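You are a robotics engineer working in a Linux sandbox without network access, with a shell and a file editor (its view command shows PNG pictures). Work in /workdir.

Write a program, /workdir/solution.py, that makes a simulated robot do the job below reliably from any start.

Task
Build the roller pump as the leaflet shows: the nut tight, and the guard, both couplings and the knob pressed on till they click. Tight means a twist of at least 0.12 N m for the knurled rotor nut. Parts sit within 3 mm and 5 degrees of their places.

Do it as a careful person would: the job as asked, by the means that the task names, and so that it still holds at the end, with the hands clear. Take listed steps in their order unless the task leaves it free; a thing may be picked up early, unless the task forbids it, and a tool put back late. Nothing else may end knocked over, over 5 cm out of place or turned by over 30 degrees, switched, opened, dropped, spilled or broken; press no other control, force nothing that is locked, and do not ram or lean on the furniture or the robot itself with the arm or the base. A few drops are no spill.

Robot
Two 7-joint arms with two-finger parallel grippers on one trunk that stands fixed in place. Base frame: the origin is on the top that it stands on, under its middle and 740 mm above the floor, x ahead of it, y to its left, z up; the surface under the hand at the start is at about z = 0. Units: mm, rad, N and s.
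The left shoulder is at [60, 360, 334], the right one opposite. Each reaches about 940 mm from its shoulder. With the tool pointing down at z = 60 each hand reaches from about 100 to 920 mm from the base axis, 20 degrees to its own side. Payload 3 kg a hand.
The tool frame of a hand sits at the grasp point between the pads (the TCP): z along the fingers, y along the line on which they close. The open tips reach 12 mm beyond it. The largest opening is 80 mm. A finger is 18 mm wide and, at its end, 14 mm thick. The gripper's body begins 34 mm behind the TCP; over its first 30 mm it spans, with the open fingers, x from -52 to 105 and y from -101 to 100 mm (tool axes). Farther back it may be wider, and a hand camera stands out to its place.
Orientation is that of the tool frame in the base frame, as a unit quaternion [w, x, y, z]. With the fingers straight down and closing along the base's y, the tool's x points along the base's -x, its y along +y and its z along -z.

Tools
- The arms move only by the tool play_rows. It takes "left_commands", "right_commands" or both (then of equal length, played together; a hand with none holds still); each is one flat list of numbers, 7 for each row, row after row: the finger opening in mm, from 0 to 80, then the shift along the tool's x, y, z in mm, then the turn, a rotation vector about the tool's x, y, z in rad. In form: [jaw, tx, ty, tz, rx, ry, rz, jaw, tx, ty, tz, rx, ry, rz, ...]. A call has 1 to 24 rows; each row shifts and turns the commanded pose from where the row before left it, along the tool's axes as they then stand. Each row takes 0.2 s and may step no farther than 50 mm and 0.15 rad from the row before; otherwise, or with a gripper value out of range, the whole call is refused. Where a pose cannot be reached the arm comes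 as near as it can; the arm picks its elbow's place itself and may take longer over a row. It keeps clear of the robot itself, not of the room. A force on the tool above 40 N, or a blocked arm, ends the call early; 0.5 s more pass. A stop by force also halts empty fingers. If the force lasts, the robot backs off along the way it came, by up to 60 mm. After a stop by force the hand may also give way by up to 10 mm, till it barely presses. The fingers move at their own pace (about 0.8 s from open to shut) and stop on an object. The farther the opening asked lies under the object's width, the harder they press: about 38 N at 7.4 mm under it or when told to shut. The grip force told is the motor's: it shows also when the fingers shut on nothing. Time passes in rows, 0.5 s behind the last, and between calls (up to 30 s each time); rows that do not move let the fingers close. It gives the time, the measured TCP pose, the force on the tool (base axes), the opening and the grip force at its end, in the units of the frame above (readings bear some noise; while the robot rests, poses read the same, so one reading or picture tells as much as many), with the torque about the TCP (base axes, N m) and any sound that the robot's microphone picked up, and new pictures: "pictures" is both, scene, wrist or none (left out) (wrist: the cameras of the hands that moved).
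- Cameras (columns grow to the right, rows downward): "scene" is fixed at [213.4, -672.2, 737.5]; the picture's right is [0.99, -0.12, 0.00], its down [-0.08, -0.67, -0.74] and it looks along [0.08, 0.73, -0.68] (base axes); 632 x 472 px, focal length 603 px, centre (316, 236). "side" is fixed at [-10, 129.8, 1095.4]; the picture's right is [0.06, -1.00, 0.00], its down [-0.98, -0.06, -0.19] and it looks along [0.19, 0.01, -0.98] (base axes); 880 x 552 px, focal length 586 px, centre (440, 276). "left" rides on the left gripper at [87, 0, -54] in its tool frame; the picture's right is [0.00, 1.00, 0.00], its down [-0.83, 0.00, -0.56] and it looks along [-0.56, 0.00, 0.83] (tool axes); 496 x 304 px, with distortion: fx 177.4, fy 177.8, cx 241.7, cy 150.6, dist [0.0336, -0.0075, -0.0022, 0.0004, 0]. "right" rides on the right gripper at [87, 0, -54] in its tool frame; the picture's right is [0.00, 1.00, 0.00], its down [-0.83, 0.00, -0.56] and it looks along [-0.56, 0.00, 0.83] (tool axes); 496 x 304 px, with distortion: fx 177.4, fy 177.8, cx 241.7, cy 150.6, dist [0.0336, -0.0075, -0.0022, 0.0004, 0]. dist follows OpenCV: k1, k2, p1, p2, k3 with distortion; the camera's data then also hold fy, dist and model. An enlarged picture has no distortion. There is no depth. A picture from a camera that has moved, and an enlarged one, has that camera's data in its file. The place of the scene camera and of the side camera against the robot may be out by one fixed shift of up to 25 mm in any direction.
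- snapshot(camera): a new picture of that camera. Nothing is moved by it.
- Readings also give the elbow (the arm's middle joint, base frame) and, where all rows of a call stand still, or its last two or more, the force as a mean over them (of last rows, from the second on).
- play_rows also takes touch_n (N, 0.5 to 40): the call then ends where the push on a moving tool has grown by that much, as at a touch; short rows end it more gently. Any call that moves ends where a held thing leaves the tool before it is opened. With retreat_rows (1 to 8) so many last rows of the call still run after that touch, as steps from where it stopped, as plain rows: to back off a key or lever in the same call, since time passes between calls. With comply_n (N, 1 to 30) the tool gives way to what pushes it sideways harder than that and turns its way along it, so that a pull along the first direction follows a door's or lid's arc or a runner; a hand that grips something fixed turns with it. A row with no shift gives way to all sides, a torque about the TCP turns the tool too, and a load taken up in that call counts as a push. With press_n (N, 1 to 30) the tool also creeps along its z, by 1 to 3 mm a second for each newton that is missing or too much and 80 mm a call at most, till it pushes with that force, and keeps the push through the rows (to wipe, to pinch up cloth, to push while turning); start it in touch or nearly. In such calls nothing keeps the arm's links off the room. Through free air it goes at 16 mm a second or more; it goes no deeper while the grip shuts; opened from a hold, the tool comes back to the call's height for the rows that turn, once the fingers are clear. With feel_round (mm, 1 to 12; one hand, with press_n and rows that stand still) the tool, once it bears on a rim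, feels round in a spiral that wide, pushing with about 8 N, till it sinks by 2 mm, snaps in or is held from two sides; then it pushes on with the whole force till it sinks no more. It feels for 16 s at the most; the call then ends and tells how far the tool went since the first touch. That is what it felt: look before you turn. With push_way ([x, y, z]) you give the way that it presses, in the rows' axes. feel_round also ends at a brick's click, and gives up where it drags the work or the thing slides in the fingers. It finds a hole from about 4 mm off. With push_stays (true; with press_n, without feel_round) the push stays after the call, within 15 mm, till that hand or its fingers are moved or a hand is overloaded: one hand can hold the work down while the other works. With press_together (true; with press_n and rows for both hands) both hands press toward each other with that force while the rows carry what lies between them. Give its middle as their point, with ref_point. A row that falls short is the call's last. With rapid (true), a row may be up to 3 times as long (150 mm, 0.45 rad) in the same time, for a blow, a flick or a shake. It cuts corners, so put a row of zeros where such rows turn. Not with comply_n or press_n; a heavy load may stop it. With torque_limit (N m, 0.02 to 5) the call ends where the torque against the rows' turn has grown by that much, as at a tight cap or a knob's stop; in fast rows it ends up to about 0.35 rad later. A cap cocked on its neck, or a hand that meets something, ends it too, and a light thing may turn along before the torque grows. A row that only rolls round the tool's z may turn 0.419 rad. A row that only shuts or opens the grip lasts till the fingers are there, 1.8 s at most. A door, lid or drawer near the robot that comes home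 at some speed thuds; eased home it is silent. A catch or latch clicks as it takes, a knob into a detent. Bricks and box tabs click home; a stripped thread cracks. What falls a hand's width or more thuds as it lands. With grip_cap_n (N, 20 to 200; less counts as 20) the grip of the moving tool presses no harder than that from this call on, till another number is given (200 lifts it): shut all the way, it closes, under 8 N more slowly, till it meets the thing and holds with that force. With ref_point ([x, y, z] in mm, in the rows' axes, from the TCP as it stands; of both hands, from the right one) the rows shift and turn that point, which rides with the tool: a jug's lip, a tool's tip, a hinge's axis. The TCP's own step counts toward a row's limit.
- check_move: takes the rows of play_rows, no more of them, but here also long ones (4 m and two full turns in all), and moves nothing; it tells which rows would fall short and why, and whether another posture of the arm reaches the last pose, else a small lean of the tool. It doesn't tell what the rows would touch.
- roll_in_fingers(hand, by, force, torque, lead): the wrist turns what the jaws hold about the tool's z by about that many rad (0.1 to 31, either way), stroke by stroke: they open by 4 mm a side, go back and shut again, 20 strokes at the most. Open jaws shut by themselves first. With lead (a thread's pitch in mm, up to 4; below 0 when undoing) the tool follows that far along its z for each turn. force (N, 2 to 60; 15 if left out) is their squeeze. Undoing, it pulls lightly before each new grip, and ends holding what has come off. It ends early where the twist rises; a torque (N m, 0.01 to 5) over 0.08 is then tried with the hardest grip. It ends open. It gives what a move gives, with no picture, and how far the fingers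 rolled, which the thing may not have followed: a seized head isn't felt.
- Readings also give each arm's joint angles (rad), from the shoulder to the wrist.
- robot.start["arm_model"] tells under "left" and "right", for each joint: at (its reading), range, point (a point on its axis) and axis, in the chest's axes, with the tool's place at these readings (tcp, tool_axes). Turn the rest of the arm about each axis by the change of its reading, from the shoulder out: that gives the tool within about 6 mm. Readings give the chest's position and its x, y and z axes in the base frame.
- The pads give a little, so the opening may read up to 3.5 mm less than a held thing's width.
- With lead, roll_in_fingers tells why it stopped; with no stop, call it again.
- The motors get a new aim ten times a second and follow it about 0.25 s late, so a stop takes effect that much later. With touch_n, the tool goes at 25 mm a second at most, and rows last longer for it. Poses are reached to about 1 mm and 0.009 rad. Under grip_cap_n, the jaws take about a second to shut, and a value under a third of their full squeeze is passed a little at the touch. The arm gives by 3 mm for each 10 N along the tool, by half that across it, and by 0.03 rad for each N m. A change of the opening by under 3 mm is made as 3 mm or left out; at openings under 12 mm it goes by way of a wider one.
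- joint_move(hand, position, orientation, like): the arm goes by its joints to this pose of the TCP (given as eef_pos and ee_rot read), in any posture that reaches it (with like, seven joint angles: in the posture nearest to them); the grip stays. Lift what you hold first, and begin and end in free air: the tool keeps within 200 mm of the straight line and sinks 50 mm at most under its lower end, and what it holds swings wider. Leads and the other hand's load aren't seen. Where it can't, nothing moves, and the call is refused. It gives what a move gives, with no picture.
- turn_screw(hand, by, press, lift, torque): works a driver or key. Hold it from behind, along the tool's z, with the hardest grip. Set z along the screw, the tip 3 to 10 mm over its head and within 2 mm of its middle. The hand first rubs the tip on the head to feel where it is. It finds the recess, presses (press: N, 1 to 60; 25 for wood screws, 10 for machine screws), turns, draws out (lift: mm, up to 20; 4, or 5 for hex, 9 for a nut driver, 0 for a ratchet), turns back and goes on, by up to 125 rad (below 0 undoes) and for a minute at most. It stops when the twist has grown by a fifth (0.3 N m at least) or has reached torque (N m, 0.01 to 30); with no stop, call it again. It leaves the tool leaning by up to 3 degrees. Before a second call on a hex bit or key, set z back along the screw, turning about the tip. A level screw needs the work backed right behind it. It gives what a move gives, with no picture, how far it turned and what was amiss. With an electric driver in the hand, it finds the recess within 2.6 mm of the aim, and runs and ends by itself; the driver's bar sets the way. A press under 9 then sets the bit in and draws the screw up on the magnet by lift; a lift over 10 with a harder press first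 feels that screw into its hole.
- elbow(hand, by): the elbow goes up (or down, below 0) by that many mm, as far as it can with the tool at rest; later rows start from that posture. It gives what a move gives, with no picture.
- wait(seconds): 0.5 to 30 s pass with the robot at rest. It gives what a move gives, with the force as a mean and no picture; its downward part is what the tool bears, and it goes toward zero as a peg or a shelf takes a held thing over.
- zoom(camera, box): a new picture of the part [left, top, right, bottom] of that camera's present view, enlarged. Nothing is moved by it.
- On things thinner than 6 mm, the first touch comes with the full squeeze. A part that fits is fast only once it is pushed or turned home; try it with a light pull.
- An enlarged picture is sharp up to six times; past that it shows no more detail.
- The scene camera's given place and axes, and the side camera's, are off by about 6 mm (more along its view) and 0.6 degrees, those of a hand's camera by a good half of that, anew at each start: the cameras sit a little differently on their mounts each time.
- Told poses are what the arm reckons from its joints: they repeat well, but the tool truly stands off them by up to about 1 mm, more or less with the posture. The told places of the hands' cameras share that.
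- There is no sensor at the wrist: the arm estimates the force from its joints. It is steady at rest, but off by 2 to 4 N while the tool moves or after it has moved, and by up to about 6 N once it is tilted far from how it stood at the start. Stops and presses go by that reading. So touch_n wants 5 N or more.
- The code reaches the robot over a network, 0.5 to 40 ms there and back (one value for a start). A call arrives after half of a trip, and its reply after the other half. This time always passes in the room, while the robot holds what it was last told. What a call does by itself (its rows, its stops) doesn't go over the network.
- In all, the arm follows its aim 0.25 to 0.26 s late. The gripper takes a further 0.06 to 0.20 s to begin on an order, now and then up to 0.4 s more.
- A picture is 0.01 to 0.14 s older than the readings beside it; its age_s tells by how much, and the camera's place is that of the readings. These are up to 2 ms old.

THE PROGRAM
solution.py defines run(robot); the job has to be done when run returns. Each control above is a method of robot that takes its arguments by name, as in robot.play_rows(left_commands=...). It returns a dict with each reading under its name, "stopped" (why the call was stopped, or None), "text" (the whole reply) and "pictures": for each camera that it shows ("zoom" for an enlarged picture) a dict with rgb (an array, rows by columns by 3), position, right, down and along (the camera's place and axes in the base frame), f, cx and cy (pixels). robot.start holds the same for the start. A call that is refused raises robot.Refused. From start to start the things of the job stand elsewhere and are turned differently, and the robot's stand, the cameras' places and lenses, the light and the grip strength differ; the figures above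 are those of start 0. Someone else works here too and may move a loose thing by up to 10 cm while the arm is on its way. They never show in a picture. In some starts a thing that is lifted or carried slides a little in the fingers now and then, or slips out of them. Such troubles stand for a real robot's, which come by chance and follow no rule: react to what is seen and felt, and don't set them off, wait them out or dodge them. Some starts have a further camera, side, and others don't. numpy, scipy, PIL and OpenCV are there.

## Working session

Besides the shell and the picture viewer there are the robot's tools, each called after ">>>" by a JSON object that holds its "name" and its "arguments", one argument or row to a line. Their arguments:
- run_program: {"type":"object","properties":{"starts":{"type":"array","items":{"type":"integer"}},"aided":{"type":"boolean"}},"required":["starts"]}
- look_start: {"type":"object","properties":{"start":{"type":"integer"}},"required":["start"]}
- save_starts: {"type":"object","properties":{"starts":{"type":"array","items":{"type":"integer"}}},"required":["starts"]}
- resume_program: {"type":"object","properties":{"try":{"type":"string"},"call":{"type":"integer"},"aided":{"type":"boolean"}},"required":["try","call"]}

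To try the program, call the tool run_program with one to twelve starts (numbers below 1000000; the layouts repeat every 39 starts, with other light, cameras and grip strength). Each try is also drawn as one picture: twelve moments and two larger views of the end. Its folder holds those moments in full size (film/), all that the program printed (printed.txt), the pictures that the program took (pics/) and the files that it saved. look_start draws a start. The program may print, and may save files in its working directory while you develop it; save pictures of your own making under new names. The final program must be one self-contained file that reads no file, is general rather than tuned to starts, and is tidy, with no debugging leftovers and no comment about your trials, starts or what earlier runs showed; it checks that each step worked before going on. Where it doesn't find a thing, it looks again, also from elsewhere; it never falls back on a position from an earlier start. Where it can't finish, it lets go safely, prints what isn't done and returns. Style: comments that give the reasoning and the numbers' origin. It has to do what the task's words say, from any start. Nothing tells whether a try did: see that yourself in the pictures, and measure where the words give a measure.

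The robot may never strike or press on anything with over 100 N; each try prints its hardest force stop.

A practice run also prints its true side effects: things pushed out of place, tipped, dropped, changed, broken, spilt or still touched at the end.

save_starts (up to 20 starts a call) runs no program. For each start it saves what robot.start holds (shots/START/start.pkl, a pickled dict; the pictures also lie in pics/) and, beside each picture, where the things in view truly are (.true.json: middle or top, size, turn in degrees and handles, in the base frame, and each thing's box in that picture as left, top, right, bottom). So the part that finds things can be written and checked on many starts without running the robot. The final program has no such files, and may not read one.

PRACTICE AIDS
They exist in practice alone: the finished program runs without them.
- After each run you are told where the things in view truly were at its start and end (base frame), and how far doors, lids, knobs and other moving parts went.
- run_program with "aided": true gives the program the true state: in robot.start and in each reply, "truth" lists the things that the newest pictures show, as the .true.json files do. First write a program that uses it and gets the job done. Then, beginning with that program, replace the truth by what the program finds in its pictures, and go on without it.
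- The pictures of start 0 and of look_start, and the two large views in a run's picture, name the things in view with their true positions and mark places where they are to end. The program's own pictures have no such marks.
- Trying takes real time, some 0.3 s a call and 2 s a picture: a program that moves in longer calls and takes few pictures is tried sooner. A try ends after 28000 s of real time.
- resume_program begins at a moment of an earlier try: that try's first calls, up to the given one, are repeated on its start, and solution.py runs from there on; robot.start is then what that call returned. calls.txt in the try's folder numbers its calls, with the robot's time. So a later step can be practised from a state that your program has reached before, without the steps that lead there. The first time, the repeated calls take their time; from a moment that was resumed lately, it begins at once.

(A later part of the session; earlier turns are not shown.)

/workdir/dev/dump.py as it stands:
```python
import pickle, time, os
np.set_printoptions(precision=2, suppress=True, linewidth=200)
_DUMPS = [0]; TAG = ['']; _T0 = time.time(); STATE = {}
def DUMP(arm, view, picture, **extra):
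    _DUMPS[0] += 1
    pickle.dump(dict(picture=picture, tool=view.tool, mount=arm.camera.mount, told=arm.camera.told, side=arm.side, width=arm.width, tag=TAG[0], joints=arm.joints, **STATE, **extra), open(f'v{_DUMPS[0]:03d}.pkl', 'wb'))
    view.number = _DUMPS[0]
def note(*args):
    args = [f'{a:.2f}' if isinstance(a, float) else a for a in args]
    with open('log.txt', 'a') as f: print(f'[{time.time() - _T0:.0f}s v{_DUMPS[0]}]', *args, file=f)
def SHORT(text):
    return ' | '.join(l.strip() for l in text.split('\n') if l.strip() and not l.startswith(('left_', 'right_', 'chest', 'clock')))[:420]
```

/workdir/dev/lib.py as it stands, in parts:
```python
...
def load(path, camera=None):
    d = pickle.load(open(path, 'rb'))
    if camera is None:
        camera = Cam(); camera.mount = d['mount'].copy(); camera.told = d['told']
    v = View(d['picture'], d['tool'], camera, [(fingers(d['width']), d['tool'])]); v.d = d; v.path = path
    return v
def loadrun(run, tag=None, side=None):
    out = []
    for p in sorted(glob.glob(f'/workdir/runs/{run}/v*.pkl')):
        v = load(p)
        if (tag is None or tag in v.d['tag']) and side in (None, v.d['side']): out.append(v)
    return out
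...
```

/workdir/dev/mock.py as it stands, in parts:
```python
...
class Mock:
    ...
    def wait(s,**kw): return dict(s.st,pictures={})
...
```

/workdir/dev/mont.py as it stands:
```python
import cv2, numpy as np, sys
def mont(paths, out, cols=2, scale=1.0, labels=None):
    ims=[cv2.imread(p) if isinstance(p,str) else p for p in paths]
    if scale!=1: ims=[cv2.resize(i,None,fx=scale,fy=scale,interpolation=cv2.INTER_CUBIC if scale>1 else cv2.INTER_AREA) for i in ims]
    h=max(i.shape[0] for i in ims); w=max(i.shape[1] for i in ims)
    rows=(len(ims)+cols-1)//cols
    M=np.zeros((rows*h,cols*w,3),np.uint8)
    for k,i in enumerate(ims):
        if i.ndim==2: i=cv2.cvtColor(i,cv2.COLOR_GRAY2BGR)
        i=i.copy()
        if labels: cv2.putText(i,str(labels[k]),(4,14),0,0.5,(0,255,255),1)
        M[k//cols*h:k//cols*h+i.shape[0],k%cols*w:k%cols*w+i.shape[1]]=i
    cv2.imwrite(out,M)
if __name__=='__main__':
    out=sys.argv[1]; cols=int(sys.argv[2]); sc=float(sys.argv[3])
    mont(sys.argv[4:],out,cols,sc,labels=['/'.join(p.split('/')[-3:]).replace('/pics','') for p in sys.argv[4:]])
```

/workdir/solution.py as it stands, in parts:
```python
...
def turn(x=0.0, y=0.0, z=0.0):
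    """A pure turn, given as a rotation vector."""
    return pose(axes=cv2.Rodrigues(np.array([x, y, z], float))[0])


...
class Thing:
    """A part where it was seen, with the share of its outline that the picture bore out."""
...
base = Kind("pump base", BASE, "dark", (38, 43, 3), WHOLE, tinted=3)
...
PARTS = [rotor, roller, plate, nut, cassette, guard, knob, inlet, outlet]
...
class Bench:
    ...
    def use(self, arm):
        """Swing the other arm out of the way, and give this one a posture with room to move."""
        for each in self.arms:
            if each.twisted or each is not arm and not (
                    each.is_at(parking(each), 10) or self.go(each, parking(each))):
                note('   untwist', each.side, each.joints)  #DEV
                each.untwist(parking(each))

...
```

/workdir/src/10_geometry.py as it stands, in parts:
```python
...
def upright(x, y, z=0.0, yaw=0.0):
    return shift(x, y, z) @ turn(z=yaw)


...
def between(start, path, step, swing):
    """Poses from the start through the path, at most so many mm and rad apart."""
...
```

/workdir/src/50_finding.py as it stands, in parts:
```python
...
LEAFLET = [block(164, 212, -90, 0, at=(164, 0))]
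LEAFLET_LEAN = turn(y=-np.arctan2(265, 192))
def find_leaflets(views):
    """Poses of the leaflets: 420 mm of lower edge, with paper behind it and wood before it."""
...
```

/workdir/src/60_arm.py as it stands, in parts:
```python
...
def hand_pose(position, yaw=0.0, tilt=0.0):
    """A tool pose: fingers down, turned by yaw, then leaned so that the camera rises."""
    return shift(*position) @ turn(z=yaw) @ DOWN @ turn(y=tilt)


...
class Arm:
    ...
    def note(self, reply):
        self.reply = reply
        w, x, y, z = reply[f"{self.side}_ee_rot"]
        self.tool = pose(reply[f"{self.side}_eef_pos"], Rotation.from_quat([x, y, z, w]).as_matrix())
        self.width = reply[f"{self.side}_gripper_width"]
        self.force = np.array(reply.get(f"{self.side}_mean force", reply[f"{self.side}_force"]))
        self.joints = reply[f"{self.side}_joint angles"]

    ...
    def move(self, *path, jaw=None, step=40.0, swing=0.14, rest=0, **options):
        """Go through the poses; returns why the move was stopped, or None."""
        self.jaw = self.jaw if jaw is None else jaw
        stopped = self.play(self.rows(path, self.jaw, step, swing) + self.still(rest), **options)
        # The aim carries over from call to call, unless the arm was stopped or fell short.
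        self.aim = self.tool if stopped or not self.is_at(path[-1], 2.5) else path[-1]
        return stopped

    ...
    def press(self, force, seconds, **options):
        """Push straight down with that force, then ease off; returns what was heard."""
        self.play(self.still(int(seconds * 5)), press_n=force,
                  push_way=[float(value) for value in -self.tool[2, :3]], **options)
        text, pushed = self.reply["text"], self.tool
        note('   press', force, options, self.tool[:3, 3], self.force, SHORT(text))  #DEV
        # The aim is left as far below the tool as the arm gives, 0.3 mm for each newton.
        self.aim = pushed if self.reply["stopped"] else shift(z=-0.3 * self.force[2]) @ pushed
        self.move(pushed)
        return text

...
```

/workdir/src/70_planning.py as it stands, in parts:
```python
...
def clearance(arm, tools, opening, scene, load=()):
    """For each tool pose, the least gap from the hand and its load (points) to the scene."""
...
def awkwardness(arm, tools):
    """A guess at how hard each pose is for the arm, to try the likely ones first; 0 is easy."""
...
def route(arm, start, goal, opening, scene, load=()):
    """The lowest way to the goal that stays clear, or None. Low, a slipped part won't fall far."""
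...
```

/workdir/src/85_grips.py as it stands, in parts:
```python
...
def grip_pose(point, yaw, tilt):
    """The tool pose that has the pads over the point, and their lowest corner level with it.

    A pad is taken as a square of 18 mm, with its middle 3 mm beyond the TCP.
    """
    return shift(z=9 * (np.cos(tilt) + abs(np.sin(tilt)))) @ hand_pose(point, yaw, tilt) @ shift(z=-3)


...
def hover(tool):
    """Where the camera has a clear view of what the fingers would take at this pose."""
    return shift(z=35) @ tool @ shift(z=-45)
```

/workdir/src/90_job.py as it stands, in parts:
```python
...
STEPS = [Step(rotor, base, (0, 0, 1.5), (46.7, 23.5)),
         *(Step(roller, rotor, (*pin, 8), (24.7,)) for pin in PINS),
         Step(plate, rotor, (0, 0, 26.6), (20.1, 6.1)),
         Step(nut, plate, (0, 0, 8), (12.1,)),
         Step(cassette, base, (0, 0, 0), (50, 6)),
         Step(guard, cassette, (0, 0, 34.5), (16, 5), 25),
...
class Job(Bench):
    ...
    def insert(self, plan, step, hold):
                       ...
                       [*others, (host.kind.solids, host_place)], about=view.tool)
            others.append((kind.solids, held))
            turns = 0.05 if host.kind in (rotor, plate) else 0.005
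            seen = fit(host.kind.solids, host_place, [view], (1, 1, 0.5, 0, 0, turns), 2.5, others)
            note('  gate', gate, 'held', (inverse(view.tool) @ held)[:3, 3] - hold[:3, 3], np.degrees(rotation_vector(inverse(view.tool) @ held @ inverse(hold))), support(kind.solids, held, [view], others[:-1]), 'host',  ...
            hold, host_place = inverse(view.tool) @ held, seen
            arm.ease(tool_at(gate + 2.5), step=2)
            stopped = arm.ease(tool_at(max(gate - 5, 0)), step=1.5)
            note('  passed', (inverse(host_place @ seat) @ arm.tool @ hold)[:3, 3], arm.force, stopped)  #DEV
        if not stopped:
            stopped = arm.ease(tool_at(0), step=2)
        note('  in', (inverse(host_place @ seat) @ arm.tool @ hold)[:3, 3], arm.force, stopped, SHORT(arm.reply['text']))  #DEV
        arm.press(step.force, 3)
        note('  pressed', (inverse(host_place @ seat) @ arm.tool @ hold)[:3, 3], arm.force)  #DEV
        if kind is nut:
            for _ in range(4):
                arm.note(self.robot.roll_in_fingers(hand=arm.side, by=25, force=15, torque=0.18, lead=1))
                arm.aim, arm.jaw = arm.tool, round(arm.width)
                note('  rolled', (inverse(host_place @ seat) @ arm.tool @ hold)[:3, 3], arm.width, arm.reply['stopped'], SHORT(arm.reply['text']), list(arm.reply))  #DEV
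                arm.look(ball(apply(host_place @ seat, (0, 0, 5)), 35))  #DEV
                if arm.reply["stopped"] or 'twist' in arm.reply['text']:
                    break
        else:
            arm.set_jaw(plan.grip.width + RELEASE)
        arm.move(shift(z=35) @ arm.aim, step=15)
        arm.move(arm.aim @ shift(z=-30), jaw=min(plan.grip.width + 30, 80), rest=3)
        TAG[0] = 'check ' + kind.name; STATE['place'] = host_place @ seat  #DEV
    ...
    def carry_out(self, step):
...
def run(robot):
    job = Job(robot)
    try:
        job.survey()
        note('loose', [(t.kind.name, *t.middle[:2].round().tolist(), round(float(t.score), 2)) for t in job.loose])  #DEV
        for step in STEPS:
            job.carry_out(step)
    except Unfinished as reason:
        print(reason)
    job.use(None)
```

```bash
cd /workdir && cat runs/016_start18/log.txt | cut -c1-520; echo; tail -n +60 runs/016_start37/log.txt | cut -c1-420 | tail -32
```

```text
[20s v16] calibrated left 6 first [ 1.05 -1.65  0.48  3.83  0.9  -2.97] mount [ 4.66  0.47 -3.05] [-0.15 -0.23 -0.13] base [274.67 -28.73  46.48] -89.82 [0.82, 0.96, 0.75, 0.99, 0.88, 0.97]
[20s v16]    untwist left [-0.628, 0.82, 1.641, 2.745, -1.55, 0.925, -1.414]
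[36s v22] calibrated right 6 first [ 1.22 -1.12  0.57 -0.54  1.82  2.41] mount [-0.81  1.72  2.46] [-0.03  0.1  -0.02] base [274.91 -28.25  46.64] -90.21 [0.85, 0.95, 0.9, 0.97, 0.91, 0.95]
[40s v22] loose [('knob', 353.0, -379.0, 1.0), ('plate', 398.0, 136.0, 1.0), ('nut', 256.0, 128.0, 0.98), ('guard', 405.0, -205.0, 0.98), ('cassette', 405.0, -38.0, 0.87), ('roller', 140.0, -33.0, 0.85), ('roller', 329.0, 125.0, 0.83), ('roller', 179.0, -93.0, 0.81), ('roller', 438.0, 299.0, 0.8), ('nut', 279.0, 475.0, 0.69), ('roller', 433.0, 537.0, 0.58), ('rotor', 338.0, 247.0, 0.54), ('outlet coupling', 512.0, -371.0, 0.53), ('inlet coupling', 469.0, -308.0, 0.46)]
[40s v22] rotor
[41s v22]   plan right 0 12 4.21 [338.15 246.57  16.35]
[44s v23]   hover [1.42 0.75 0.  ] 0.90
[46s v24]   down [ 0.06 -0.03  0.18] [0.9, 0.71] [-0.3  -0.41  0.3 ]
[47s v24]   gripped 13.60 [ 0.33  0.   21.92]
[54s v26]   gate 46.70 held [-0.64 -0.17 -0.01] [ 0.02 -0.34 -0.03] 0.91 host [0.19 0.12 0.01] 0.00 0.88
[57s v26]   passed [-0.2  -0.32 41.44] [0.1 1.5 1.1] None
[59s v27]   gate 23.50 held [-0.13 -0.07 -0.01] [ 0.01 -0.25 -0.01] 0.86 host [-0.12 -0.09 -0.03] 0.00 0.88
[61s v27]   passed [ 0.03  0.26 18.68] [0.7 1.8 0.3] None
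[64s v27]   in [-0.15  0.25  0.38] [1.1 2.1 1. ] None right joints allow a turn about the tool's z of: [3.491, -3.84]
[67s v27]    press 8.00 {} [274.8 -27.9  70.2] [-0.05  0.76  7.22] right joints allow a turn about the tool's z of: [3.491, -3.84]
[68s v27]   pressed [0.05 0.35 0.18] [0.1 1.4 2.3]
[70s v28]   check [-0.08 -0.04 -0.07] 0.79
[70s v28] roller
[74s v28]    untwist right [-0.099, -0.738, -0.862, 2.241, -0.539, 1.45, 0.461]
[75s v28]   plan left 0 36 4.04 [140.05 -33.02   9.  ]
[80s v29]   hover [1.81 1.18 0.  ] 0.79
[82s v30]   down [-0.   -0.07  0.06] [0.77, 0.61] [-0.12 -0.21  0.2 ]
[83s v30]   gripped 19.20 [ 0.01  0.   14.74]
[89s v32]   gate 24.70 held [-0.6   0.06 -0.03] [-0.01  0.29  0.  ] 0.56 host [ 0.3  -0.55  0.01] -0.14 0.66
[90s v32]   passed [-0.45  0.02 19.33] [-0.6 -0.5 -2. ] None
[92s v32]   in [-0.19  0.14  0.32] [ 0.7 -0.9 -1. ] None left joints allow a turn about the tool's z of: [3.142, -2.443]
[95s v32]    press 8.00 {} [292.4 -12.1  70.6] [1.62 1.96 7.58] left joints allow a turn about the tool's z of: [3.142, -2.443]
[95s v32]   pressed [-0.37 -0.26  0.02] [ 0.7 -0.1  2.4]
[97s v33]   check [-0.01 -0.16 -0.13] 0.68
[97s v33] roller
[98s v33]    untwist left [2.569, -1.4, -1.581, 2.48, -1.471, 1.426, -0.459]
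[101s v33]   plan right 0 36 2.98 [328.73 124.72   9.  ]
[104s v33]   MISHAP the roller could not be reached
[104s v33] roller
[105s v33]   plan right 0 36 2.98 [328.73 124.72   9.  ]
[106s v34]   hover [1.25 0.7  0.  ] 0.65
[108s v35]   down [ 0.03  0.73 -0.25] [0.49, 0.6] [ 0.56 -0.08  0.4 ]
[109s v35]   gripped 19.20 [-1.24  0.   14.95]
[113s v37]   gate 24.70 held [-0.54 -0.13 -0.03] [0.01 0.72 0.  ] 0.74 host [-0.04 -0.35  0.03] -0.55 0.79
[115s v37]   passed [-0.01  0.89 21.45] [-2.   3.2  4.5] None
[116s v37]   in [ 0.05  0.43 20.25] [0.4 1.4 1.2] stopped in row 2 (right hand): the force on the tool changed by as much as was asked; the commanded pose now lies on the row's line, as far along as the tool got right joints allow a turn about the tool's z of: [3.316, -3.142] | stopped in row 2 (right hand): the force on the tool changed by as much as was asked; the commanded pose now lies on the row's line, as far along as the tool got
[120s v37]    press 8.00 {} [259.2 -12.8  79. ] [-0.67  4.55  2.67] right joints allow a turn about the tool's z of: [3.316, -3.142]
[121s v37]   pressed [-0.22  0.08  8.03] [0.2 4.6 1.5]
[124s v38]   check [-0.31 -0.11 -0.53] 0.74
[124s v38] roller
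[124s v38]    untwist right [-0.824, 0.234, 1.784, 2.712, -0.443, 0.522, -0.99]
[129s v38]   plan left 0 18 3.02 [179.   -92.75   9.  ]
[135s v39]   hover [1.34 1.43 0.  ] 0.74
[138s v40]   down [-0.17  0.01 -0.3 ] [0.75, 0.0] [0.46 0.39 0.3 ]
[141s v40]   gripped 18.90 [ 0.31  0.   15.  ]
[146s v42]   gate 24.70 held [-1.02  0.04 -0.05] [-0.    0.29  0.  ] 0.50 host [ 0.16 -0.31 -0.33] 1.09 0.79
[148s v42]   passed [-0.47 -0.2  20.28] [ 0.6 -0.3  0.3] None
[150s v42]   in [ 0.4  -0.34  0.68] [ 0.9 -0.6 -1.2] None left joints allow a turn about the tool's z of: [3.142, -4.014]
[155s v42]    press 8.00 {} [258.2 -46.3  70.3] [-0.78  0.67  7.85] left joints allow a turn about the tool's z of: [3.142, -4.014]
[156s v42]   pressed [-0.38  0.14 -0.11] [-1.1 -0.1  2.7]
[159s v43]   check [ 0.06 -0.05 -1.13] 0.52
[159s v43] roller
[159s v43]   plan left 0 24 3.02 [437.78 299.42   9.  ]
[161s v44]   hover [1.93 0.22 0.  ] 0.84
[164s v45]   down [ 0.07 -0.38 -0.58] [0.8, 0.73] [-0.2   0.46 -0.1 ]
[165s v45]   gripped 19.20 [-0.42  0.   15.68]
[170s v47]   gate 24.70 held [-0.33 -0.   -0.01] [-0.01  0.44 -0.  ] 0.61 host [ 0.76  0.5  -0.21] 1.96 0.79
[173s v47]   passed [ 0.23 -0.5  21.65] [1.7 1.7 1.5] stopped in row 6 (left hand): the force on the tool changed by as much as was asked; the commanded pose now lies on the row's line, as far along as the tool got
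[173s v47]   in [ 0.23 -0.5  21.65] [1.7 1.7 1.5] stopped in row 6 (left hand): the force on the tool changed by as much as was asked; the commanded pose now lies on the row's line, as far along as the tool got left joints allow a turn about the tool's z of: [3.84, -2.443] | stopped in row 6 (left hand): the force on the tool changed by as much as was asked; the commanded pose now lies on the row's line, as far along as the tool got
[178s v47]    press 8.00 {} [293.3 -43.9  71.1] [0.53 0.69 2.78] left joints allow a turn about the tool's z of: [4.712, -2.443]
[179s v47]   pressed [ 0.69 -0.01 -0.25] [ 1.4 -0.2  2. ]
[183s v48]   check [ 0.62  0.29 -0.73] 0.54
[183s v48] plate
[188s v48]   plan right 0 12 2.06 [397.52 136.4    4.  ]
[193s v49]   hover [1.46 0.71 0.  ] 0.99
[196s v50]   down [-0.09 -0.15  0.28] [0.99, 0.96] [-0.62  0.09 -0.6 ]
[197s v50]   gripped 46.80 [ 0.74  0.   13.72]
[204s v52]   gate 20.10 held [-0.04 -0.16 -0.03] [ 0.08 -0.02 -0.02] 0.95 host [0.55 0.05 0.03] 1.90 0.52
[207s v52]   passed [ 0.18  0.33 15.43] [-0.1  2.3  1.1] None
[209s v53]   gate 6.10 held [ 0.06 -0.04 -0.04] [ 0.03 -0.01  0.02] 0.94 host [ 0.06 -0.1   0.03] 0.45 0.53
[212s v53]   passed [0.01 0.49 0.54] [1.8 1.8 0.6] None
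[213s v53]   in [0.09 0.12 0.75] [0.3 0.1 2. ] None right joints allow a turn about the tool's z of: [2.618, -3.84]
[221s v53]    press 8.00 {} [275.9 -27.2  88.2] [-0.55  0.48  7.37] right joints allow a turn about the tool's z of: [2.618, -3.84]
[222s v53]   pressed [ 0.17 -0.48  0.75] [ 1.6 -0.1 -0.5]
[225s v54]   check [-0.03 -0.31 -0.59] 0.97
[225s v54] nut
[225s v54]    untwist left [1.164, 0.531, -2.503, 2.257, 0.316, 1.339, -0.286]
[229s v54]   plan right 0 36 3.01 [256.35 127.92   7.  ]
[231s v55]   hover [1.64 0.99 0.  ] 0.67
[233s v56]   down [ 0.07 -0.11  0.19] [0.66, 0.47] [-0.03 -0.14  0.1 ]
[234s v56]   gripped 22.90 [ 0.05  0.   14.71]
[240s v58]   gate 12.10 held [-0.13 -0.08 -0.  ] [ 0.01  0.15 -0.  ] 0.62 host [ 1.12 -0.14 -0.21] 2.41 0.88
[243s v58]   passed [-0.25  0.09 10.16] [-0.4  3.3 -0.1] stopped in row 5 (right hand): the force on the tool changed by as much as was asked; the commanded pose now lies on the row's line, as far along as the tool got
[243s v58]   in [-0.25  0.09 10.16] [-0.4  3.3 -0.1] stopped in row 5 (right hand): the force on the tool changed by as much as was asked; the commanded pose now lies on the row's line, as far along as the tool got right joints allow a turn about the tool's z of: [3.665, -2.618] | stopped in row 5 (right hand): the force on the tool changed by as much as was asked; the commanded pose now lies on the row's line, as far along as the tool got
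[247s v58]    press 8.00 {} [274.7 -28.2 103.4] [-4.64 -0.72  7.  ] right joints allow a turn about the tool's z of: [3.665, -2.618]
[247s v58]   pressed [-0.68 -0.09  7.96] [-1.6  0.   2.2]
[297s v58]   rolled [-0.99 -0.14  6.26] 36.90 None fingers rolled: 19.024 | strokes: 7 ['stopped', 'text', 'clock', 'left_eef_pos', 'left_ee_rot', 'left_force', 'left_mean force', 'left_moment', 'left_gripper_width', 'left_finger_force', 'left_joint angles', 'left_elbow', 'right_eef_pos', 'right_ee_rot', 'right_force', 'right_mean force', 'right_moment', 'right_gripper_width', 'right_finger_force', 'right_joint angles', 'right_elbow', 'chest position', 'chest axes', 'fingers rolled', 'strokes', 'pictures']
[363s v59]   rolled [-0.95  0.05  3.76] 36.00 None fingers rolled: 15.708 | strokes: 6 ['stopped', 'text', 'clock', 'left_eef_pos', 'left_ee_rot', 'left_force', 'left_mean force', 'left_moment', 'left_gripper_width', 'left_finger_force', 'left_joint angles', 'left_elbow', 'right_eef_pos', 'right_ee_rot', 'right_force', 'right_mean force', 'right_moment', 'right_gripper_width', 'right_finger_force', 'right_joint angles', 'right_elbow', 'chest position', 'chest axes', 'fingers rolled', 'strokes', 'pictures']
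[415s v60]   rolled [-1.04 -0.15  2.66] 36.00 the twist at the wrist rose to the torque asked for fingers rolled: 5.445 | strokes: 4 | stopped: the twist at the wrist rose to the torque asked for ['stopped', 'text', 'clock', 'left_eef_pos', 'left_ee_rot', 'left_force', 'left_mean force', 'left_moment', 'left_gripper_width', 'left_finger_force', 'left_joint angles', 'left_elbow', 'right_eef_pos', 'right_ee_rot', 'right_force', 'right_mean force', 'right_moment', 'right_gripper_width', 'right_finger_force', 'right_jo
[420s v62]   check [-0.04 -0.22 -1.42] 0.59
[420s v62] cassette
[420s v62]   no plan [[], []]

[222s v52]   passed [ 0.34  0.92 14.84] [1.3 2.3 0.8] None
[224s v53]   gate 6.10 held [ 0.07 -0.01  0.01] [ 0.    0.12 -0.01] 0.15 host [ 0.23 -0.01  0.  ] 0.19 0.04
[228s v53]   passed [0.7  0.92 6.03] [1.2 1.  0.5] stopped in row 5 (right hand): the force on the tool changed by as much as was asked; the commanded pose now lies on the row's line, as far along as the tool got
[228s v53]   in [0.7  0.92 6.03] [1.2 1.  0.5] stopped in row 5 (right hand): the force on the tool changed by as much as was asked; the commanded pose now lies on the row's line, as far along as the tool got right joints allow a turn about the tool's z of: [2.618, -3.84] | stopped in row 5 (right hand): the force on the tool changed by as much as was asked; the commanded pose now lies on the row's line, as far along
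[235s v53]    press 8.00 {} [275.5 -27.5  92.9] [-0.52 -1.8   7.94] right joints allow a turn about the tool's z of: [2.618, -3.84]
[236s v53]   pressed [0.4  1.02 6.93] [ 0.4 -0.3 -0.7]
[239s v54]   check [ 0.35 -0.14 -0.86] 0.96
[239s v54] nut
[244s v54]   plan left 0 36 3.01 [334.83  90.06   7.  ]
[249s v55]   hover [ 0.73 -1.05  0.  ] 0.72
[251s v56]   down [-0.1  -0.1  -0.18] [0.71, 0.53] [-0.31 -0.67 -0.3 ]
[252s v56]   gripped 22.70 [ 0.11  0.   15.48]
[258s v58]   gate 12.10 held [ 0.02 -0.02  0.01] [ 0.   -0.04 -0.  ] 0.47 host [ 0.64 -0.8  -0.12] -0.53 0.90
[261s v58]   passed [-1.03  0.53  7.62] [2.2 1.8 2.1] None
[262s v58]   in [-0.81  0.81  6.42] [ 1.8 -0.1  1.9] stopped in row 2 (left hand): the force on the tool changed by as much as was asked; the commanded pose now lies on the row's line, as far along as the tool got left joints allow a turn about the tool's z of: [3.665, -2.094] | stopped in row 2 (left hand): the force on the tool changed by as much as was asked; the commanded pose now lies on the row's line, as far a
[266s v58]    press 8.00 {} [274.9 -27.7 104.2] [0.4  5.61 7.86] left joints allow a turn about the tool's z of: [3.665, -2.094]
[267s v58]   pressed [-0.82  0.85  6.42] [0.3 5.  3.3]
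[326s v58]   rolled [-0.82  0.66  4.32] 36.00 None fingers rolled: 19.024 | strokes: 7 ['stopped', 'text', 'clock', 'left_eef_pos', 'left_ee_rot', 'left_force', 'left_mean force', 'left_moment', 'left_gripper_width', 'left_finger_force', 'left_joint angles', 'left_elbow', 'right_eef_pos', 'right_ee_rot', 'right_force', 'right_mean force', 'right_moment', 'right_gripper_width', 'right_finger_force', 'right_joint angle
[395s v59]   rolled [-0.84  0.    1.82] 35.60 None fingers rolled: 15.708 | strokes: 6 ['stopped', 'text', 'clock', 'left_eef_pos', 'left_ee_rot', 'left_force', 'left_mean force', 'left_moment', 'left_gripper_width', 'left_finger_force', 'left_joint angles', 'left_elbow', 'right_eef_pos', 'right_ee_rot', 'right_force', 'right_mean force', 'right_moment', 'right_gripper_width', 'right_finger_force', 'right_joint angle
[431s v60]   rolled [-0.45  0.46  1.32] 36.00 the twist at the wrist rose to the torque asked for fingers rolled: 2.374 | strokes: 3 | stopped: the twist at the wrist rose to the torque asked for ['stopped', 'text', 'clock', 'left_eef_pos', 'left_ee_rot', 'left_force', 'left_mean force', 'left_moment', 'left_gripper_width', 'left_finger_force', 'left_joint angles', 'left_elbow', 'right_eef_pos', 'right_ee_rot', 'righ
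[436s v62]   check [-0.21 -0.18  1.53] 0.61
[436s v62] cassette
[436s v62]    untwist left [2.613, -0.855, -1.58, 2.484, -1.079, 1.035, -2.135]
[442s v62]   plan left 0 2 1.34 [420.92 -37.34  24.5 ]
[447s v62]   MISHAP the cassette could not be reached
[447s v62] cassette
[447s v62]   plan left 0 2 1.34 [420.92 -37.34  24.5 ]
[449s v62]   MISHAP the cassette could not be reached
[449s v62] cassette
[450s v62]   plan left 0 2 1.34 [420.92 -37.34  24.5 ]
[451s v62]   MISHAP the cassette could not be reached
[451s v62]    untwist left [1.773, -0.794, -1.529, 2.272, -0.906, 1.133, 0.18]
```

```bash
cd /workdir && head -61 runs/016_start37/log.txt | cut -c1-200 | sed 's/right joints allow.*//; s/left joints allow.*//; s/stopped in row.*/STOP/'
```

```text
[21s v16] calibrated left 6 first [ 1.92 -2.49  0.33  3.69 -3.27  1.99] mount [ 3.54 -3.46  2.19] [-0.03  0.04  0.07] base [274.81 -27.79  46.31] -90.02 [0.81, 0.93, 0.89, 0.97, 0.86, 0.92]
[21s v16]    untwist left [-0.6, 0.833, 1.595, 2.58, -1.11, 0.981, -2.103]
[36s v22] calibrated right 6 first [ 1.54 -2.25  1.   -0.55  1.45 -0.79] mount [ 0.01  1.31 -0.89] [-0.05 -0.12 -0.2 ] base [274.39 -27.51  47.05] -90.04 [0.81, 0.93, 0.9, 0.98, 0.93, 0.97]
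[41s v22] loose [('guard', 395.0, -255.0, 1.0), ('nut', 335.0, 90.0, 1.0), ('plate', 306.0, 314.0, 0.99), ('knob', 439.0, -153.0, 0.97), ('cassette', 421.0, -37.0, 0.87), ('roller', 411.0, 56.0, 0.82)
[41s v22] rotor
[42s v22]   plan right 0 12 4.21 [345.78 226.56  16.35]
[45s v23]   hover [-2.18  0.86  0.  ] 0.93
[47s v24]   down [ 0.16 -0.19  0.53] [0.93, 0.5] [-0.25  0.55  0.3 ]
[48s v24]   gripped 13.70 [ 0.19  0.   21.27]
[55s v26]   gate 46.70 held [-0.33 -0.18 -0.01] [ 0.01 -0.17 -0.01] 0.90 host [-0.11 -0.07 -0.07] 0.00 0.91
[58s v26]   passed [ 0.41 -0.39 41.07] [ 1.3 -0.8 -1.7] None
[60s v27]   gate 23.50 held [-0.14 -0.05 -0.02] [-0.   -0.17  0.03] 0.91 host [ 0.41  0.07 -0.09] 0.00 0.93
[62s v27]   passed [ 0.6   0.32 18.87] [-0.2 -0.2  0.1] None
[65s v27]   in [-0.09  0.43 -0.03] [ 0.8 -0.3  0.8] None 
[68s v27]    press 8.00 {} [274.4 -27.2  69.6] [ 0.28 -0.72  7.36] 
[69s v27]   pressed [-0.23  0.59 -0.03] [ 0.4 -0.6  2.5]
[71s v28]   check [-0.18 -0.02  0.02] 0.87
[71s v28] roller
[76s v28]   plan left 0 36 2.99 [410.93  55.62   9.  ]
[79s v29]   hover [ 0.4  -0.77  0.  ] 0.78
[82s v30]   down [ 0.   -0.18 -0.26] [0.78, 0.48] [-0.26 -0.38 -0.3 ]
[82s v30]   gripped 19.10 [-0.08  0.   15.56]
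[87s v32]   gate 24.70 held [-0.14 -0.03  0.01] [-0.    0.77 -0.  ] 0.85 host [-0.66 -0.41  0.11] -0.83 0.61
[89s v32]   passed [-0.57  0.22 20.11] [ 1.4 -1.   3. ] None
[90s v32]   in [ 0.94 -0.16  0.11] [0.4 0.1 2. ] None 
[93s v32]    press 8.00 {} [292.7 -11.8  71. ] [0.32 1.61 7.45] 
[94s v32]   pressed [ 1.2  -0.   -0.39] [ 0.  -0.2  2.6]
[96s v33]   check [ 0.76 -0.34  0.05] 0.57
[96s v33] roller
[96s v33]    untwist left [2.583, -0.972, -1.649, 2.498, -1.23, 1.056, -0.548]
[99s v33]   plan right 0 36 2.98 [217.   106.89   9.  ]
[104s v34]   hover [ 1.06 -1.84  0.  ] 0.80
[106s v35]   down [0.17 0.36 0.41] [0.39, 0.64] [-0.04  0.16  0.3 ]
[107s v35]   gripped 19.10 [-0.3   0.   14.19]
[111s v37]   gate 24.70 held [-0.18 -0.14 -0.  ] [-0.    0.62  0.  ] 0.84 host [-0.06 -0.16 -0.04] -2.98 0.89
[114s v37]   passed [ 0.12  0.51 19.41] [1.7 0.8 0.5] None
[117s v37]   in [-0.03  0.25  0.71] [-3.5  0.6  0.7] None 
[121s v37]    press 8.00 {} [258.8  -9.4  70.2] [-4.62  1.06  7.51] 
[122s v37]   pressed [ 0.38  0.74 -0.39] [-2.8  3.1  2.8]
[125s v38]   check [ 0.42  0.18 -0.81] 0.61
[125s v38] roller
[130s v38]   plan left 0 36 2.98 [458.28 355.6    9.  ]
[133s v39]   hover [-1.66  0.18  0.  ] 0.80
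[135s v40]   down [ 0.02 -0.04 -0.06] [0.81, 0.54] [ 0.31  0.43 -0.2 ]
[136s v40]   gripped 18.70 [-0.37  0.   15.25]
[144s v42]   gate 24.70 held [-0.34  0.01  0.  ] [-0.01  0.6   0.  ] 0.71 host [ 0.06  0.07 -0.03] -3.40 0.68
[147s v42]   passed [-0.13  0.32 20.06] [ 0.8 -1.7  3. ] None
[150s v42]   in [0.2  0.53 0.17] [ 0.8 -0.5  1.3] None 
[156s v42]    press 8.00 {} [258.  -43.8  70.8] [0.23 0.3  7.34] 
[157s v42]   pressed [ 0.6   0.55 -0.13] [ 1.2 -0.5  1.6]
[160s v43]   check [0.32 0.27 0.13] 0.49
[160s v43] roller
[160s v43]    untwist left [2.707, -1.028, -1.655, 2.464, -1.26, 1.093, -0.48]
[164s v43]   plan left 0 24 3.02 [458.58 288.47   9.  ]
[167s v44]   hover [-1.26 -0.05  0.  ] 0.79
[169s v45]   down [-0.07  0.15  0.25] [0.78, 0.6] [-0.53 -0.33 -0.4 ]
[170s v45]   gripped 19.10 [ 0.73  0.   15.15]
[176s v47]   gate 24.70 held [-0.57 -0.01 -0.03] [-0.    0.35 -0.  ] 0.57 host [-0.28  0.37 -0.08] -1.88 0.58
[179s v47]   passed [ 0.1  -0.98 19.84] [ 0.2 -0.9  1.6] None
[182s v47]   in [ 0.03 -0.2   0.54] [ 0.8 -1.   2.9] None 
[187s v47]    press 8.00 {} [291.4 -45.6  70.4] [ 1.46 -1.15  7.5 ] 
```

View /workdir/runs/016_start37/film.png

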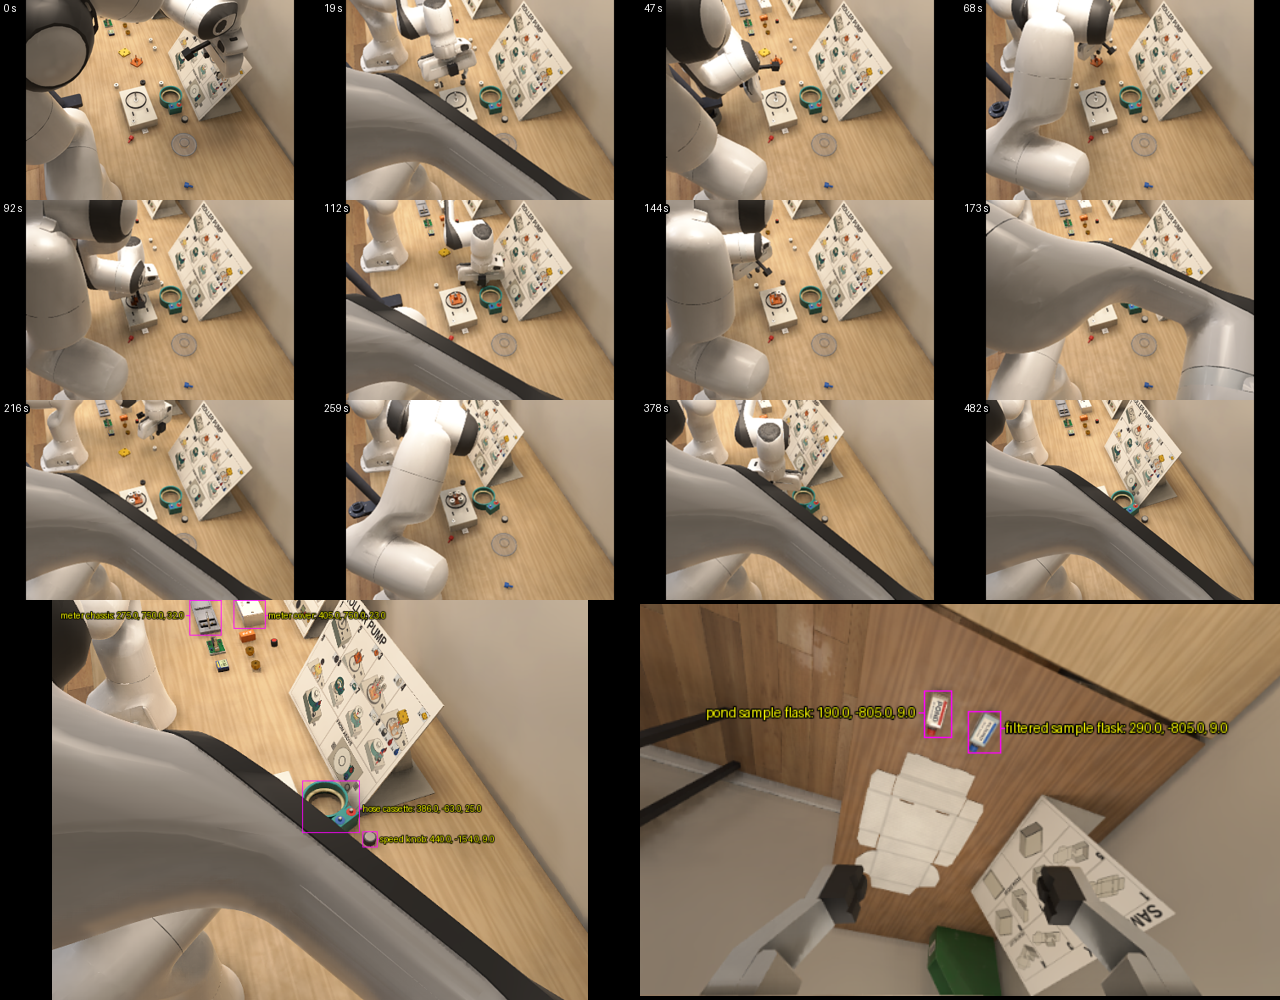

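```bash
cd /workdir && ls runs/016_start37 | grep -v pkl; ls runs/016_start37/film; tail -22 runs/016_start37/calls.txt | cut -c1-200; cat > /tmp/m.py <<'E'
exec(open('/workdir/dev/lib.py').read())
vs=loadrun('016_start37','survey')
for L in find_leaflets([vs[0],vs[5]]): print(L[:3,3], np.degrees(np.arctan2(-L[0,1],L[1,1])))
fs=sorted(glob.glob('runs/016_start37/film/*'))
print(fs[-4:])
E
python3 /tmp/m.py
```

```text
calls.txt
film
film.png
log.txt
pics
printed.txt
solution.py
00_0s.png
01_19s.png
02_47s.png
03_68s.png
04_92s.png
05_112s.png
06_144s.png
07_173s.png
08_216s.png
09_259s.png
10_378s.png
11_482s.png
246 377.7 s roll_in_fingers
247 377.8 s zoom
248 437.3 s roll_in_fingers
249 437.3 s zoom
250 461.9 s roll_in_fingers
251 461.9 s zoom
252 463.1 s play_rows
253 464.4 s play_rows
254 464.5 s zoom
255 466.5 s play_rows
256 471.4 s joint_move
257 471.4 s check_move
258 471.5 s check_move
259 475.1 s play_rows
260 475.2 s check_move
261 475.2 s check_move
262 476.6 s play_rows
263 476.7 s check_move
264 476.8 s check_move
265 477.8 s play_rows
266 479.3 s play_rows
267 482.4 s joint_move
[526. 744.   0.] -1.5902773407317584e-14
[502.  32.   0.] -3.4377467707849516
['runs/016_start37/film/08_216s.png', 'runs/016_start37/film/09_259s.png', 'runs/016_start37/film/10_378s.png', 'runs/016_start37/film/11_482s.png']
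```

```bash
cd /workdir && cat > /tmp/m.py <<'E'
exec(open('/workdir/dev/lib.py').read())
from mock import Mock
m=Mock(37); arm=Arm(m,'left')
scene=[(LEAFLET,upright(502,32,0,-0.06)@LEAFLET_LEAN),(LEAFLET,upright(526,744,0,0)@LEAFLET_LEAN)]
c=upright(421,-37,0,np.radians(-93))
start=hand_pose((210,760,420),1.2)
for yaw in (0,np.pi):
    take=c@grip_pose((60,0,24),yaw,0)
    path=route(arm,start,hover(take),64,scene)
    print(yaw,awkwardness(arm,[take]),[p[:3,3].round() for p in path])
    ps=between(start,path,40,0.14)
    print(len(ps),clearance(arm,ps,64,scene).round())
E
python3 /tmp/m.py; python3 dev/mont.py /tmp/a.png 2 0.8 runs/016_start37/film/10_378s.png runs/016_start37/film/11_482s.png
```

```text
0 [0.] [array([383., 685., 359.]), array([516., 534., 298.]), array([578., 329., 238.]), array([547., 105., 177.]), array([418., -97., 116.])]
31 [449. 416. 384. 352. 322. 292. 272. 252. 231. 209. 189. 171. 155. 140. 130. 122. 125. 106.  87.  68.  48.  35.  28.  22.  28.  35.  42.  49.  57.  66.  75.]
3.141592653589793 [4.41] [array([383., 685., 359.]), array([516., 534., 298.]), array([578., 329., 238.]), array([547., 105., 177.]), array([418., -97., 116.])]
46 [449. 432. 416. 401. 388. 375. 359. 344. 329. 314. 294. 273. 253. 233. 211. 189. 168. 148. 129. 119. 112. 112. 121. 131. 119. 104.  81.  60.  53.  56.  53.  28.  21.  18.  16.  15.  16.  27.  38.
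  49.  51.  53.  57.  62.  68.  75.]
```

View /tmp/a.png

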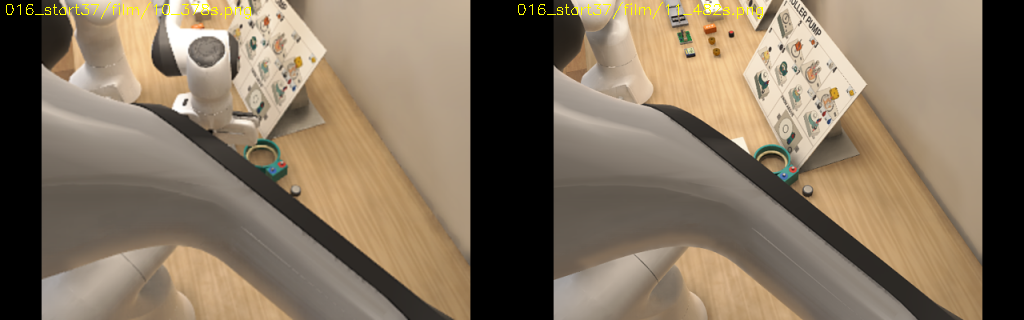

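```bash
cd /workdir && cat >> dev/dump.py <<'E'
import re as _re
def SHORT(text):
    text = _re.sub(r"(left|right) joints allow a turn[^\n]*", '', text)
    text = _re.sub(r"; the commanded pose now lies on the row's line[^\n]*", '', text)
    return ' | '.join(l.strip() for l in text.split('\n') if l.strip() and not l.startswith(('left_', 'right_', 'chest', 'clock')))[:300]
class Proxy:
    def __init__(self, robot):
        self._robot, self.calls, self.start, self.Refused = robot, 0, robot.start, robot.Refused
    def __getattr__(self, name):
        def call(**kw):
            self.calls += 1
            reply = getattr(self._robot, name)(**kw)
            text = SHORT(reply['text'])
            if name not in ('zoom', 'check_move', 'snapshot') and text:
                side = kw.get('hand') or ('left' if 'left_commands' in kw else 'right')
                note(f'    #{self.calls}', name, reply.get(side + '_eef_pos'), text)
            if name == 'check_move' and STATE.get('why') and 'fall short' in text: note('    check', text)
            return reply
        return call
def CHECKPOINT(job, k):
    things = lambda ts: [(t.kind.name, t.place, t.score) for t in ts]
    state = dict(calls=job.robot.calls, k=k, fixed=[p for _, p in job.fixed], base=[job.base[a] for a in job.arms], loose=things(job.loose), built=things(job.built),
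                 arms=[dict(mount=a.camera.mount, told=a.camera.told, aim=a.aim, jaw=a.jaw) for a in job.arms], start=job.robot.start and {
                     **{n: v for n, v in job.robot.start.items() if n != 'pictures'}, 'pictures': {s: {**job.robot.start['pictures'][s], 'rgb': np.zeros((304, 496, 0))} for s in ('left', 'right')}})
    pickle.dump(state, open(f'state{k:02d}.pkl', 'wb'))
def RESTORE(robot, blob):
    import base64
    state = pickle.loads(base64.b64decode(blob)); proxy = Proxy(robot); proxy.start = state['start']; proxy.calls = state['calls']
    job = Job(proxy); kinds = {k.name: k for k in [base, *PARTS]}
    reply = proxy.wait(seconds=0.5)
    job.fixed = [(LEAFLET, p) for p in state['fixed']]
    job.loose, job.built = ([Thing(kinds[n], p, s) for n, p, s in state[key]] for key in ('loose', 'built'))
    for arm, b, a in zip(job.arms, state['base'], state['arms']):
        job.base[arm] = b; arm.note(reply); arm.camera.mount, arm.camera.told, arm.aim, arm.jaw = a['mount'], a['told'], a['aim'], a['jaw']
    return job, state['k']
E
cat > dev/resume.py <<'E'
"""resume.py RUN STEP [extra run file]: build solution.py to go on from that step; prints the call number."""
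import sys, pickle, base64, subprocess
run, k = sys.argv[1], int(sys.argv[2])
blob = open(f'/workdir/runs/{run}/state{k:02d}.pkl', 'rb').read()
open('/tmp/_resume.py', 'w').write(f'BLOB = {base64.b64encode(blob)!r}\n' + '''
def run(robot):
    job, k = RESTORE(robot, BLOB)
    try:
        for j in range(k, len(STEPS)):
            CHECKPOINT(job, j)
            job.carry_out(STEPS[j])
    except Unfinished as reason:
        print(reason)
    job.use(None)
''')
subprocess.run(['python3', '/workdir/dev/build.py', 'dev', '/tmp/_resume.py', *sys.argv[3:]])
print('try', run, 'call', pickle.loads(blob)['calls'])
E
python3 - <<'E'
p='/workdir/src/90_job.py'; s=open(p).read()
s=s.replace("    job = Job(robot)\n","    robot = Proxy(robot)  #DEV\n    job = Job(robot)\n")
s=s.replace("        for step in STEPS:\n","        for step in STEPS:\n            CHECKPOINT(job, [s is step for s in STEPS].index(True))  #DEV\n")
s=s.replace(", arm.force, stopped, SHORT(arm.reply['text']))",", arm.force)").replace(", arm.force, stopped)  #DEV",", arm.force)  #DEV").replace(", arm.reply['stopped'], SHORT(arm.reply['text']), list(arm.reply))",")")
open(p,'w').write(s)
p='/workdir/src/60_arm.py'; s=open(p).read()
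s=s.replace(", self.force, SHORT(text))",", self.force)")
open(p,'w').write(s)
E
cat > /tmp/x.py <<'E'
def run(robot):
    import base64
    p = Proxy(robot); p.start = pickle.loads(base64.b64decode(START))
    arm = Arm(p, 'left'); arm.note(p.wait(seconds=0.5)); arm.aim = arm.tool
    note(arm.tool, arm.joints)
    scene=[(LEAFLET,upright(502,32,0,-0.06)@LEAFLET_LEAN),(LEAFLET,upright(526,744,0,0)@LEAFLET_LEAN)]
    take=upright(421,-37,0,np.radians(-93))@grip_pose((60,0,24),0,0)
    path=route(arm,arm.aim,hover(take),64,scene)
    ps=between(arm.aim,path,40,0.14)
    for k in range(3,len(ps),2):
        s=arm.move(*ps[k-2 if k>3 else 1:k+1][(k>3):],jaw=64,touch_n=10 if k>9 else 40)
        note(k,ps[k][:3,3],arm.tool[:3,3],arm.joints,arm.reply['left_elbow'],arm.force)
        if s or k in (13,17): robot.snapshot(camera='scene'); robot.snapshot(camera='left')
        if s: break
E
python3 - <<'E'
import pickle,base64,numpy as np
d=pickle.load(open('/workdir/shots/37/start.pkl','rb'))
d={**{n:v for n,v in d.items() if n!='pictures'},'pictures':{s:{**d['pictures'][s],'rgb':np.zeros((304,496,0))} for s in('left','right')}}
open('/tmp/x.py','a').write(f'START={base64.b64encode(pickle.dumps(d))!r}\n')
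E
python3 dev/build.py dev /tmp/x.py
```

```text
(no output)
```

>>> {"name": "resume_program", "arguments": {
  "try": "016_start37",
  "call": 256
}}

```text
start 37: the program ran to its end; ended at 505 s after 16 calls; force stops 0; side effects: pump leaflet is still touched; picture: runs/017_start37/film.png
truly, at the start (base frame, mm): pump rotor middle [345.0, 226.0, 16.0], turned -54.0 degrees; nylon roller middle [457.0, 356.0, 9.0], turned -153.0 degrees; nylon roller middle [412.0, 54.0, 9.0], turned -72.0 degrees; nylon roller middle [458.0, 288.0, 9.0], turned -22.0 degrees; nylon roller middle [219.0, 104.0, 9.0], turned -53.0 degrees; rotor plate middle [305.0, 313.0, 4.0], turned 113.0 degrees; hose cassette middle [421.0, -52.0, 25.0], turned -93.0 degrees; knurled rotor nut middle [336.0, 89.0, 7.0], turned 106.0 degrees; rotor guard middle [396.0, -255.0, 12.0], turned -8.0 degrees; inlet coupling middle [352.0, -404.0, 9.0], turned -34.0 degrees; outlet coupling middle [210.0, -173.0, 9.0], turned -134.0 degrees; speed knob middle [440.0, -154.0, 9.0], turned -120.0 degrees; pump leaflet middle [598.0, 28.0, 133.0], turned -93.0 degrees; thumb nut middle [360.0, 455.0, 9.0], turned 90.0 degrees; reading knob middle [435.0, 540.0, 9.0], turned 90.0 degrees; thumb nut middle [360.0, 520.0, 9.0], turned 90.0 degrees
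truly, at the end (base frame, mm): pump rotor middle [275.0, -28.0, 64.0], turned -90.0 degrees; nylon roller middle [258.0, -45.0, 65.0], turned 116.0 degrees; nylon roller middle [292.0, -12.0, 65.0], turned -100.0 degrees; nylon roller middle [291.0, -45.0, 65.0], turned -6.0 degrees; rotor plate middle [275.0, -29.0, 78.0], turned 90.0 degrees; hose cassette middle [385.0, -63.0, 25.0], turned -65.0 degrees; knurled rotor nut middle [275.0, -28.0, 90.0], turned 90.0 degrees; rotor guard middle [396.0, -255.0, 12.0], turned -8.0 degrees; speed knob middle [440.0, -154.0, 9.0], turned -120.0 degrees; pump leaflet middle [532.0, 119.0, 133.0], turned -93.0 degrees; thumb nut middle [360.0, 455.0, 9.0], turned 90.0 degrees; reading knob middle [435.0, 540.0, 9.0], turned 90.0 degrees; thumb nut middle [360.0, 520.0, 9.0], turned 90.0 degrees; pond sample flask middle [190.0, -805.0, 9.0], turned -86.0 degrees; filtered sample flask middle [290.0, -805.0, 9.0], turned -95.0 degrees; display module middle [275.0, 485.0, 7.0], turned -90.0 degrees
truly, parts that move: white sample box inner wall turns from 90 (shut) to 0 (open) degrees: -0 at the start, -0 to -0 on the way, -0 at the end
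```

```bash
cd /workdir && cat runs/017_start37/log.txt | cut -c1-250; ls runs/017_start37/pics runs/017_start37/film; python3 dev/mont.py /tmp/a.png 3 0.6 runs/016_start37/film/09_259s.png runs/016_start37/film/10_378s.png $(ls runs/017_start37/pics/*scene.png | tail -3) runs/016_start37/film/11_482s.png
```

```text
[515s v0] [[ -0.37  -0.93   0.   210.2 ]
 [ -0.93   0.37   0.   760.  ]
 [ -0.     0.    -1.   420.1 ]
 [  0.     0.     0.     1.  ]] [0.206, -1.021, -0.969, 2.208, -0.784, 1.646, 0.675]
[519s v0] 3 [313.86 714.78 383.61] [313.9 715.2 383.7] [0.438, -0.965, -1.038, 2.26, -0.787, 1.532, 0.572] [-122.9, 525.1, 549.0] [ 0.  -2.2  0.7]
[522s v0] 5 [382.96 684.64 359.28] [383.6 684.9 359.1] [0.642, -0.915, -1.129, 2.248, -0.805, 1.454, 0.489] [-78.9, 557.0, 554.9] [-1.2 -1.7  0.9]
[525s v0] 7 [427.47 634.46 339.01] [427.2 634.8 338.4] [0.771, -0.895, -1.161, 2.288, -0.812, 1.389, 0.44] [-49.1, 571.9, 556.8] [ 0.4 -0.7  1. ]
[527s v0] 9 [471.97 584.29 318.73] [472.7 584.7 318.9] [0.953, -0.862, -1.229, 2.281, -0.824, 1.339, 0.389] [-5.1, 586.0, 561.0] [ 0.1 -1.2  0.8]
[531s v0] 11 [516.48 534.12 298.46] [517.3 535.3 298.4] [1.155, -0.82, -1.328, 2.25, -0.831, 1.278, 0.323] [46.0, 590.9, 563.9] [ 0.4 -0.1  0.6]
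[534s v0] 13 [537.08 465.84 278.19] [538.2 467.8 279.2] [1.309, -0.801, -1.37, 2.276, -0.845, 1.223, 0.278] [83.0, 588.9, 566.2] [1.1 0.1 2.1]
[539s v0] 15 [557.68 397.57 257.91] [559.2 398.2 259.3] [1.513, -0.796, -1.447, 2.262, -0.873, 1.182, 0.237] [128.9, 582.8, 561.9] [0.2 0.  1.6]
[544s v0] 17 [578.27 329.29 237.64] [579.5 330.8 238.6] [1.745, -0.798, -1.553, 2.211, -0.899, 1.15, 0.185] [180.0, 568.0, 556.0] [-0.6  2.7  2.3]
[549s v0]     #10 play_rows [575.6, 293.4, 231.1] stopped in row 2 (left hand): the force on the tool changed by as much as was asked
[549s v0] 19 [567.83 254.45 217.37] [575.6 293.4 231.1] [1.82, -0.806, -1.567, 2.225, -0.922, 1.131, 0.175] [195.9, 561.1, 553.1] [ 0.2 -0.9  4.1]
runs/017_start37/film:
00_0s.png
01_24s.png
02_52s.png
03_74s.png
04_100s.png
05_126s.png
06_163s.png
07_204s.png
08_259s.png
09_306s.png
10_488s.png
11_505s.png

runs/017_start37/pics:
303_scene.json
303_scene.png
304_left.json
304_left.png
307_scene.json
307_scene.png
308_left.json
308_left.png
310_scene.json
310_scene.png
311_left.json
311_left.png
```

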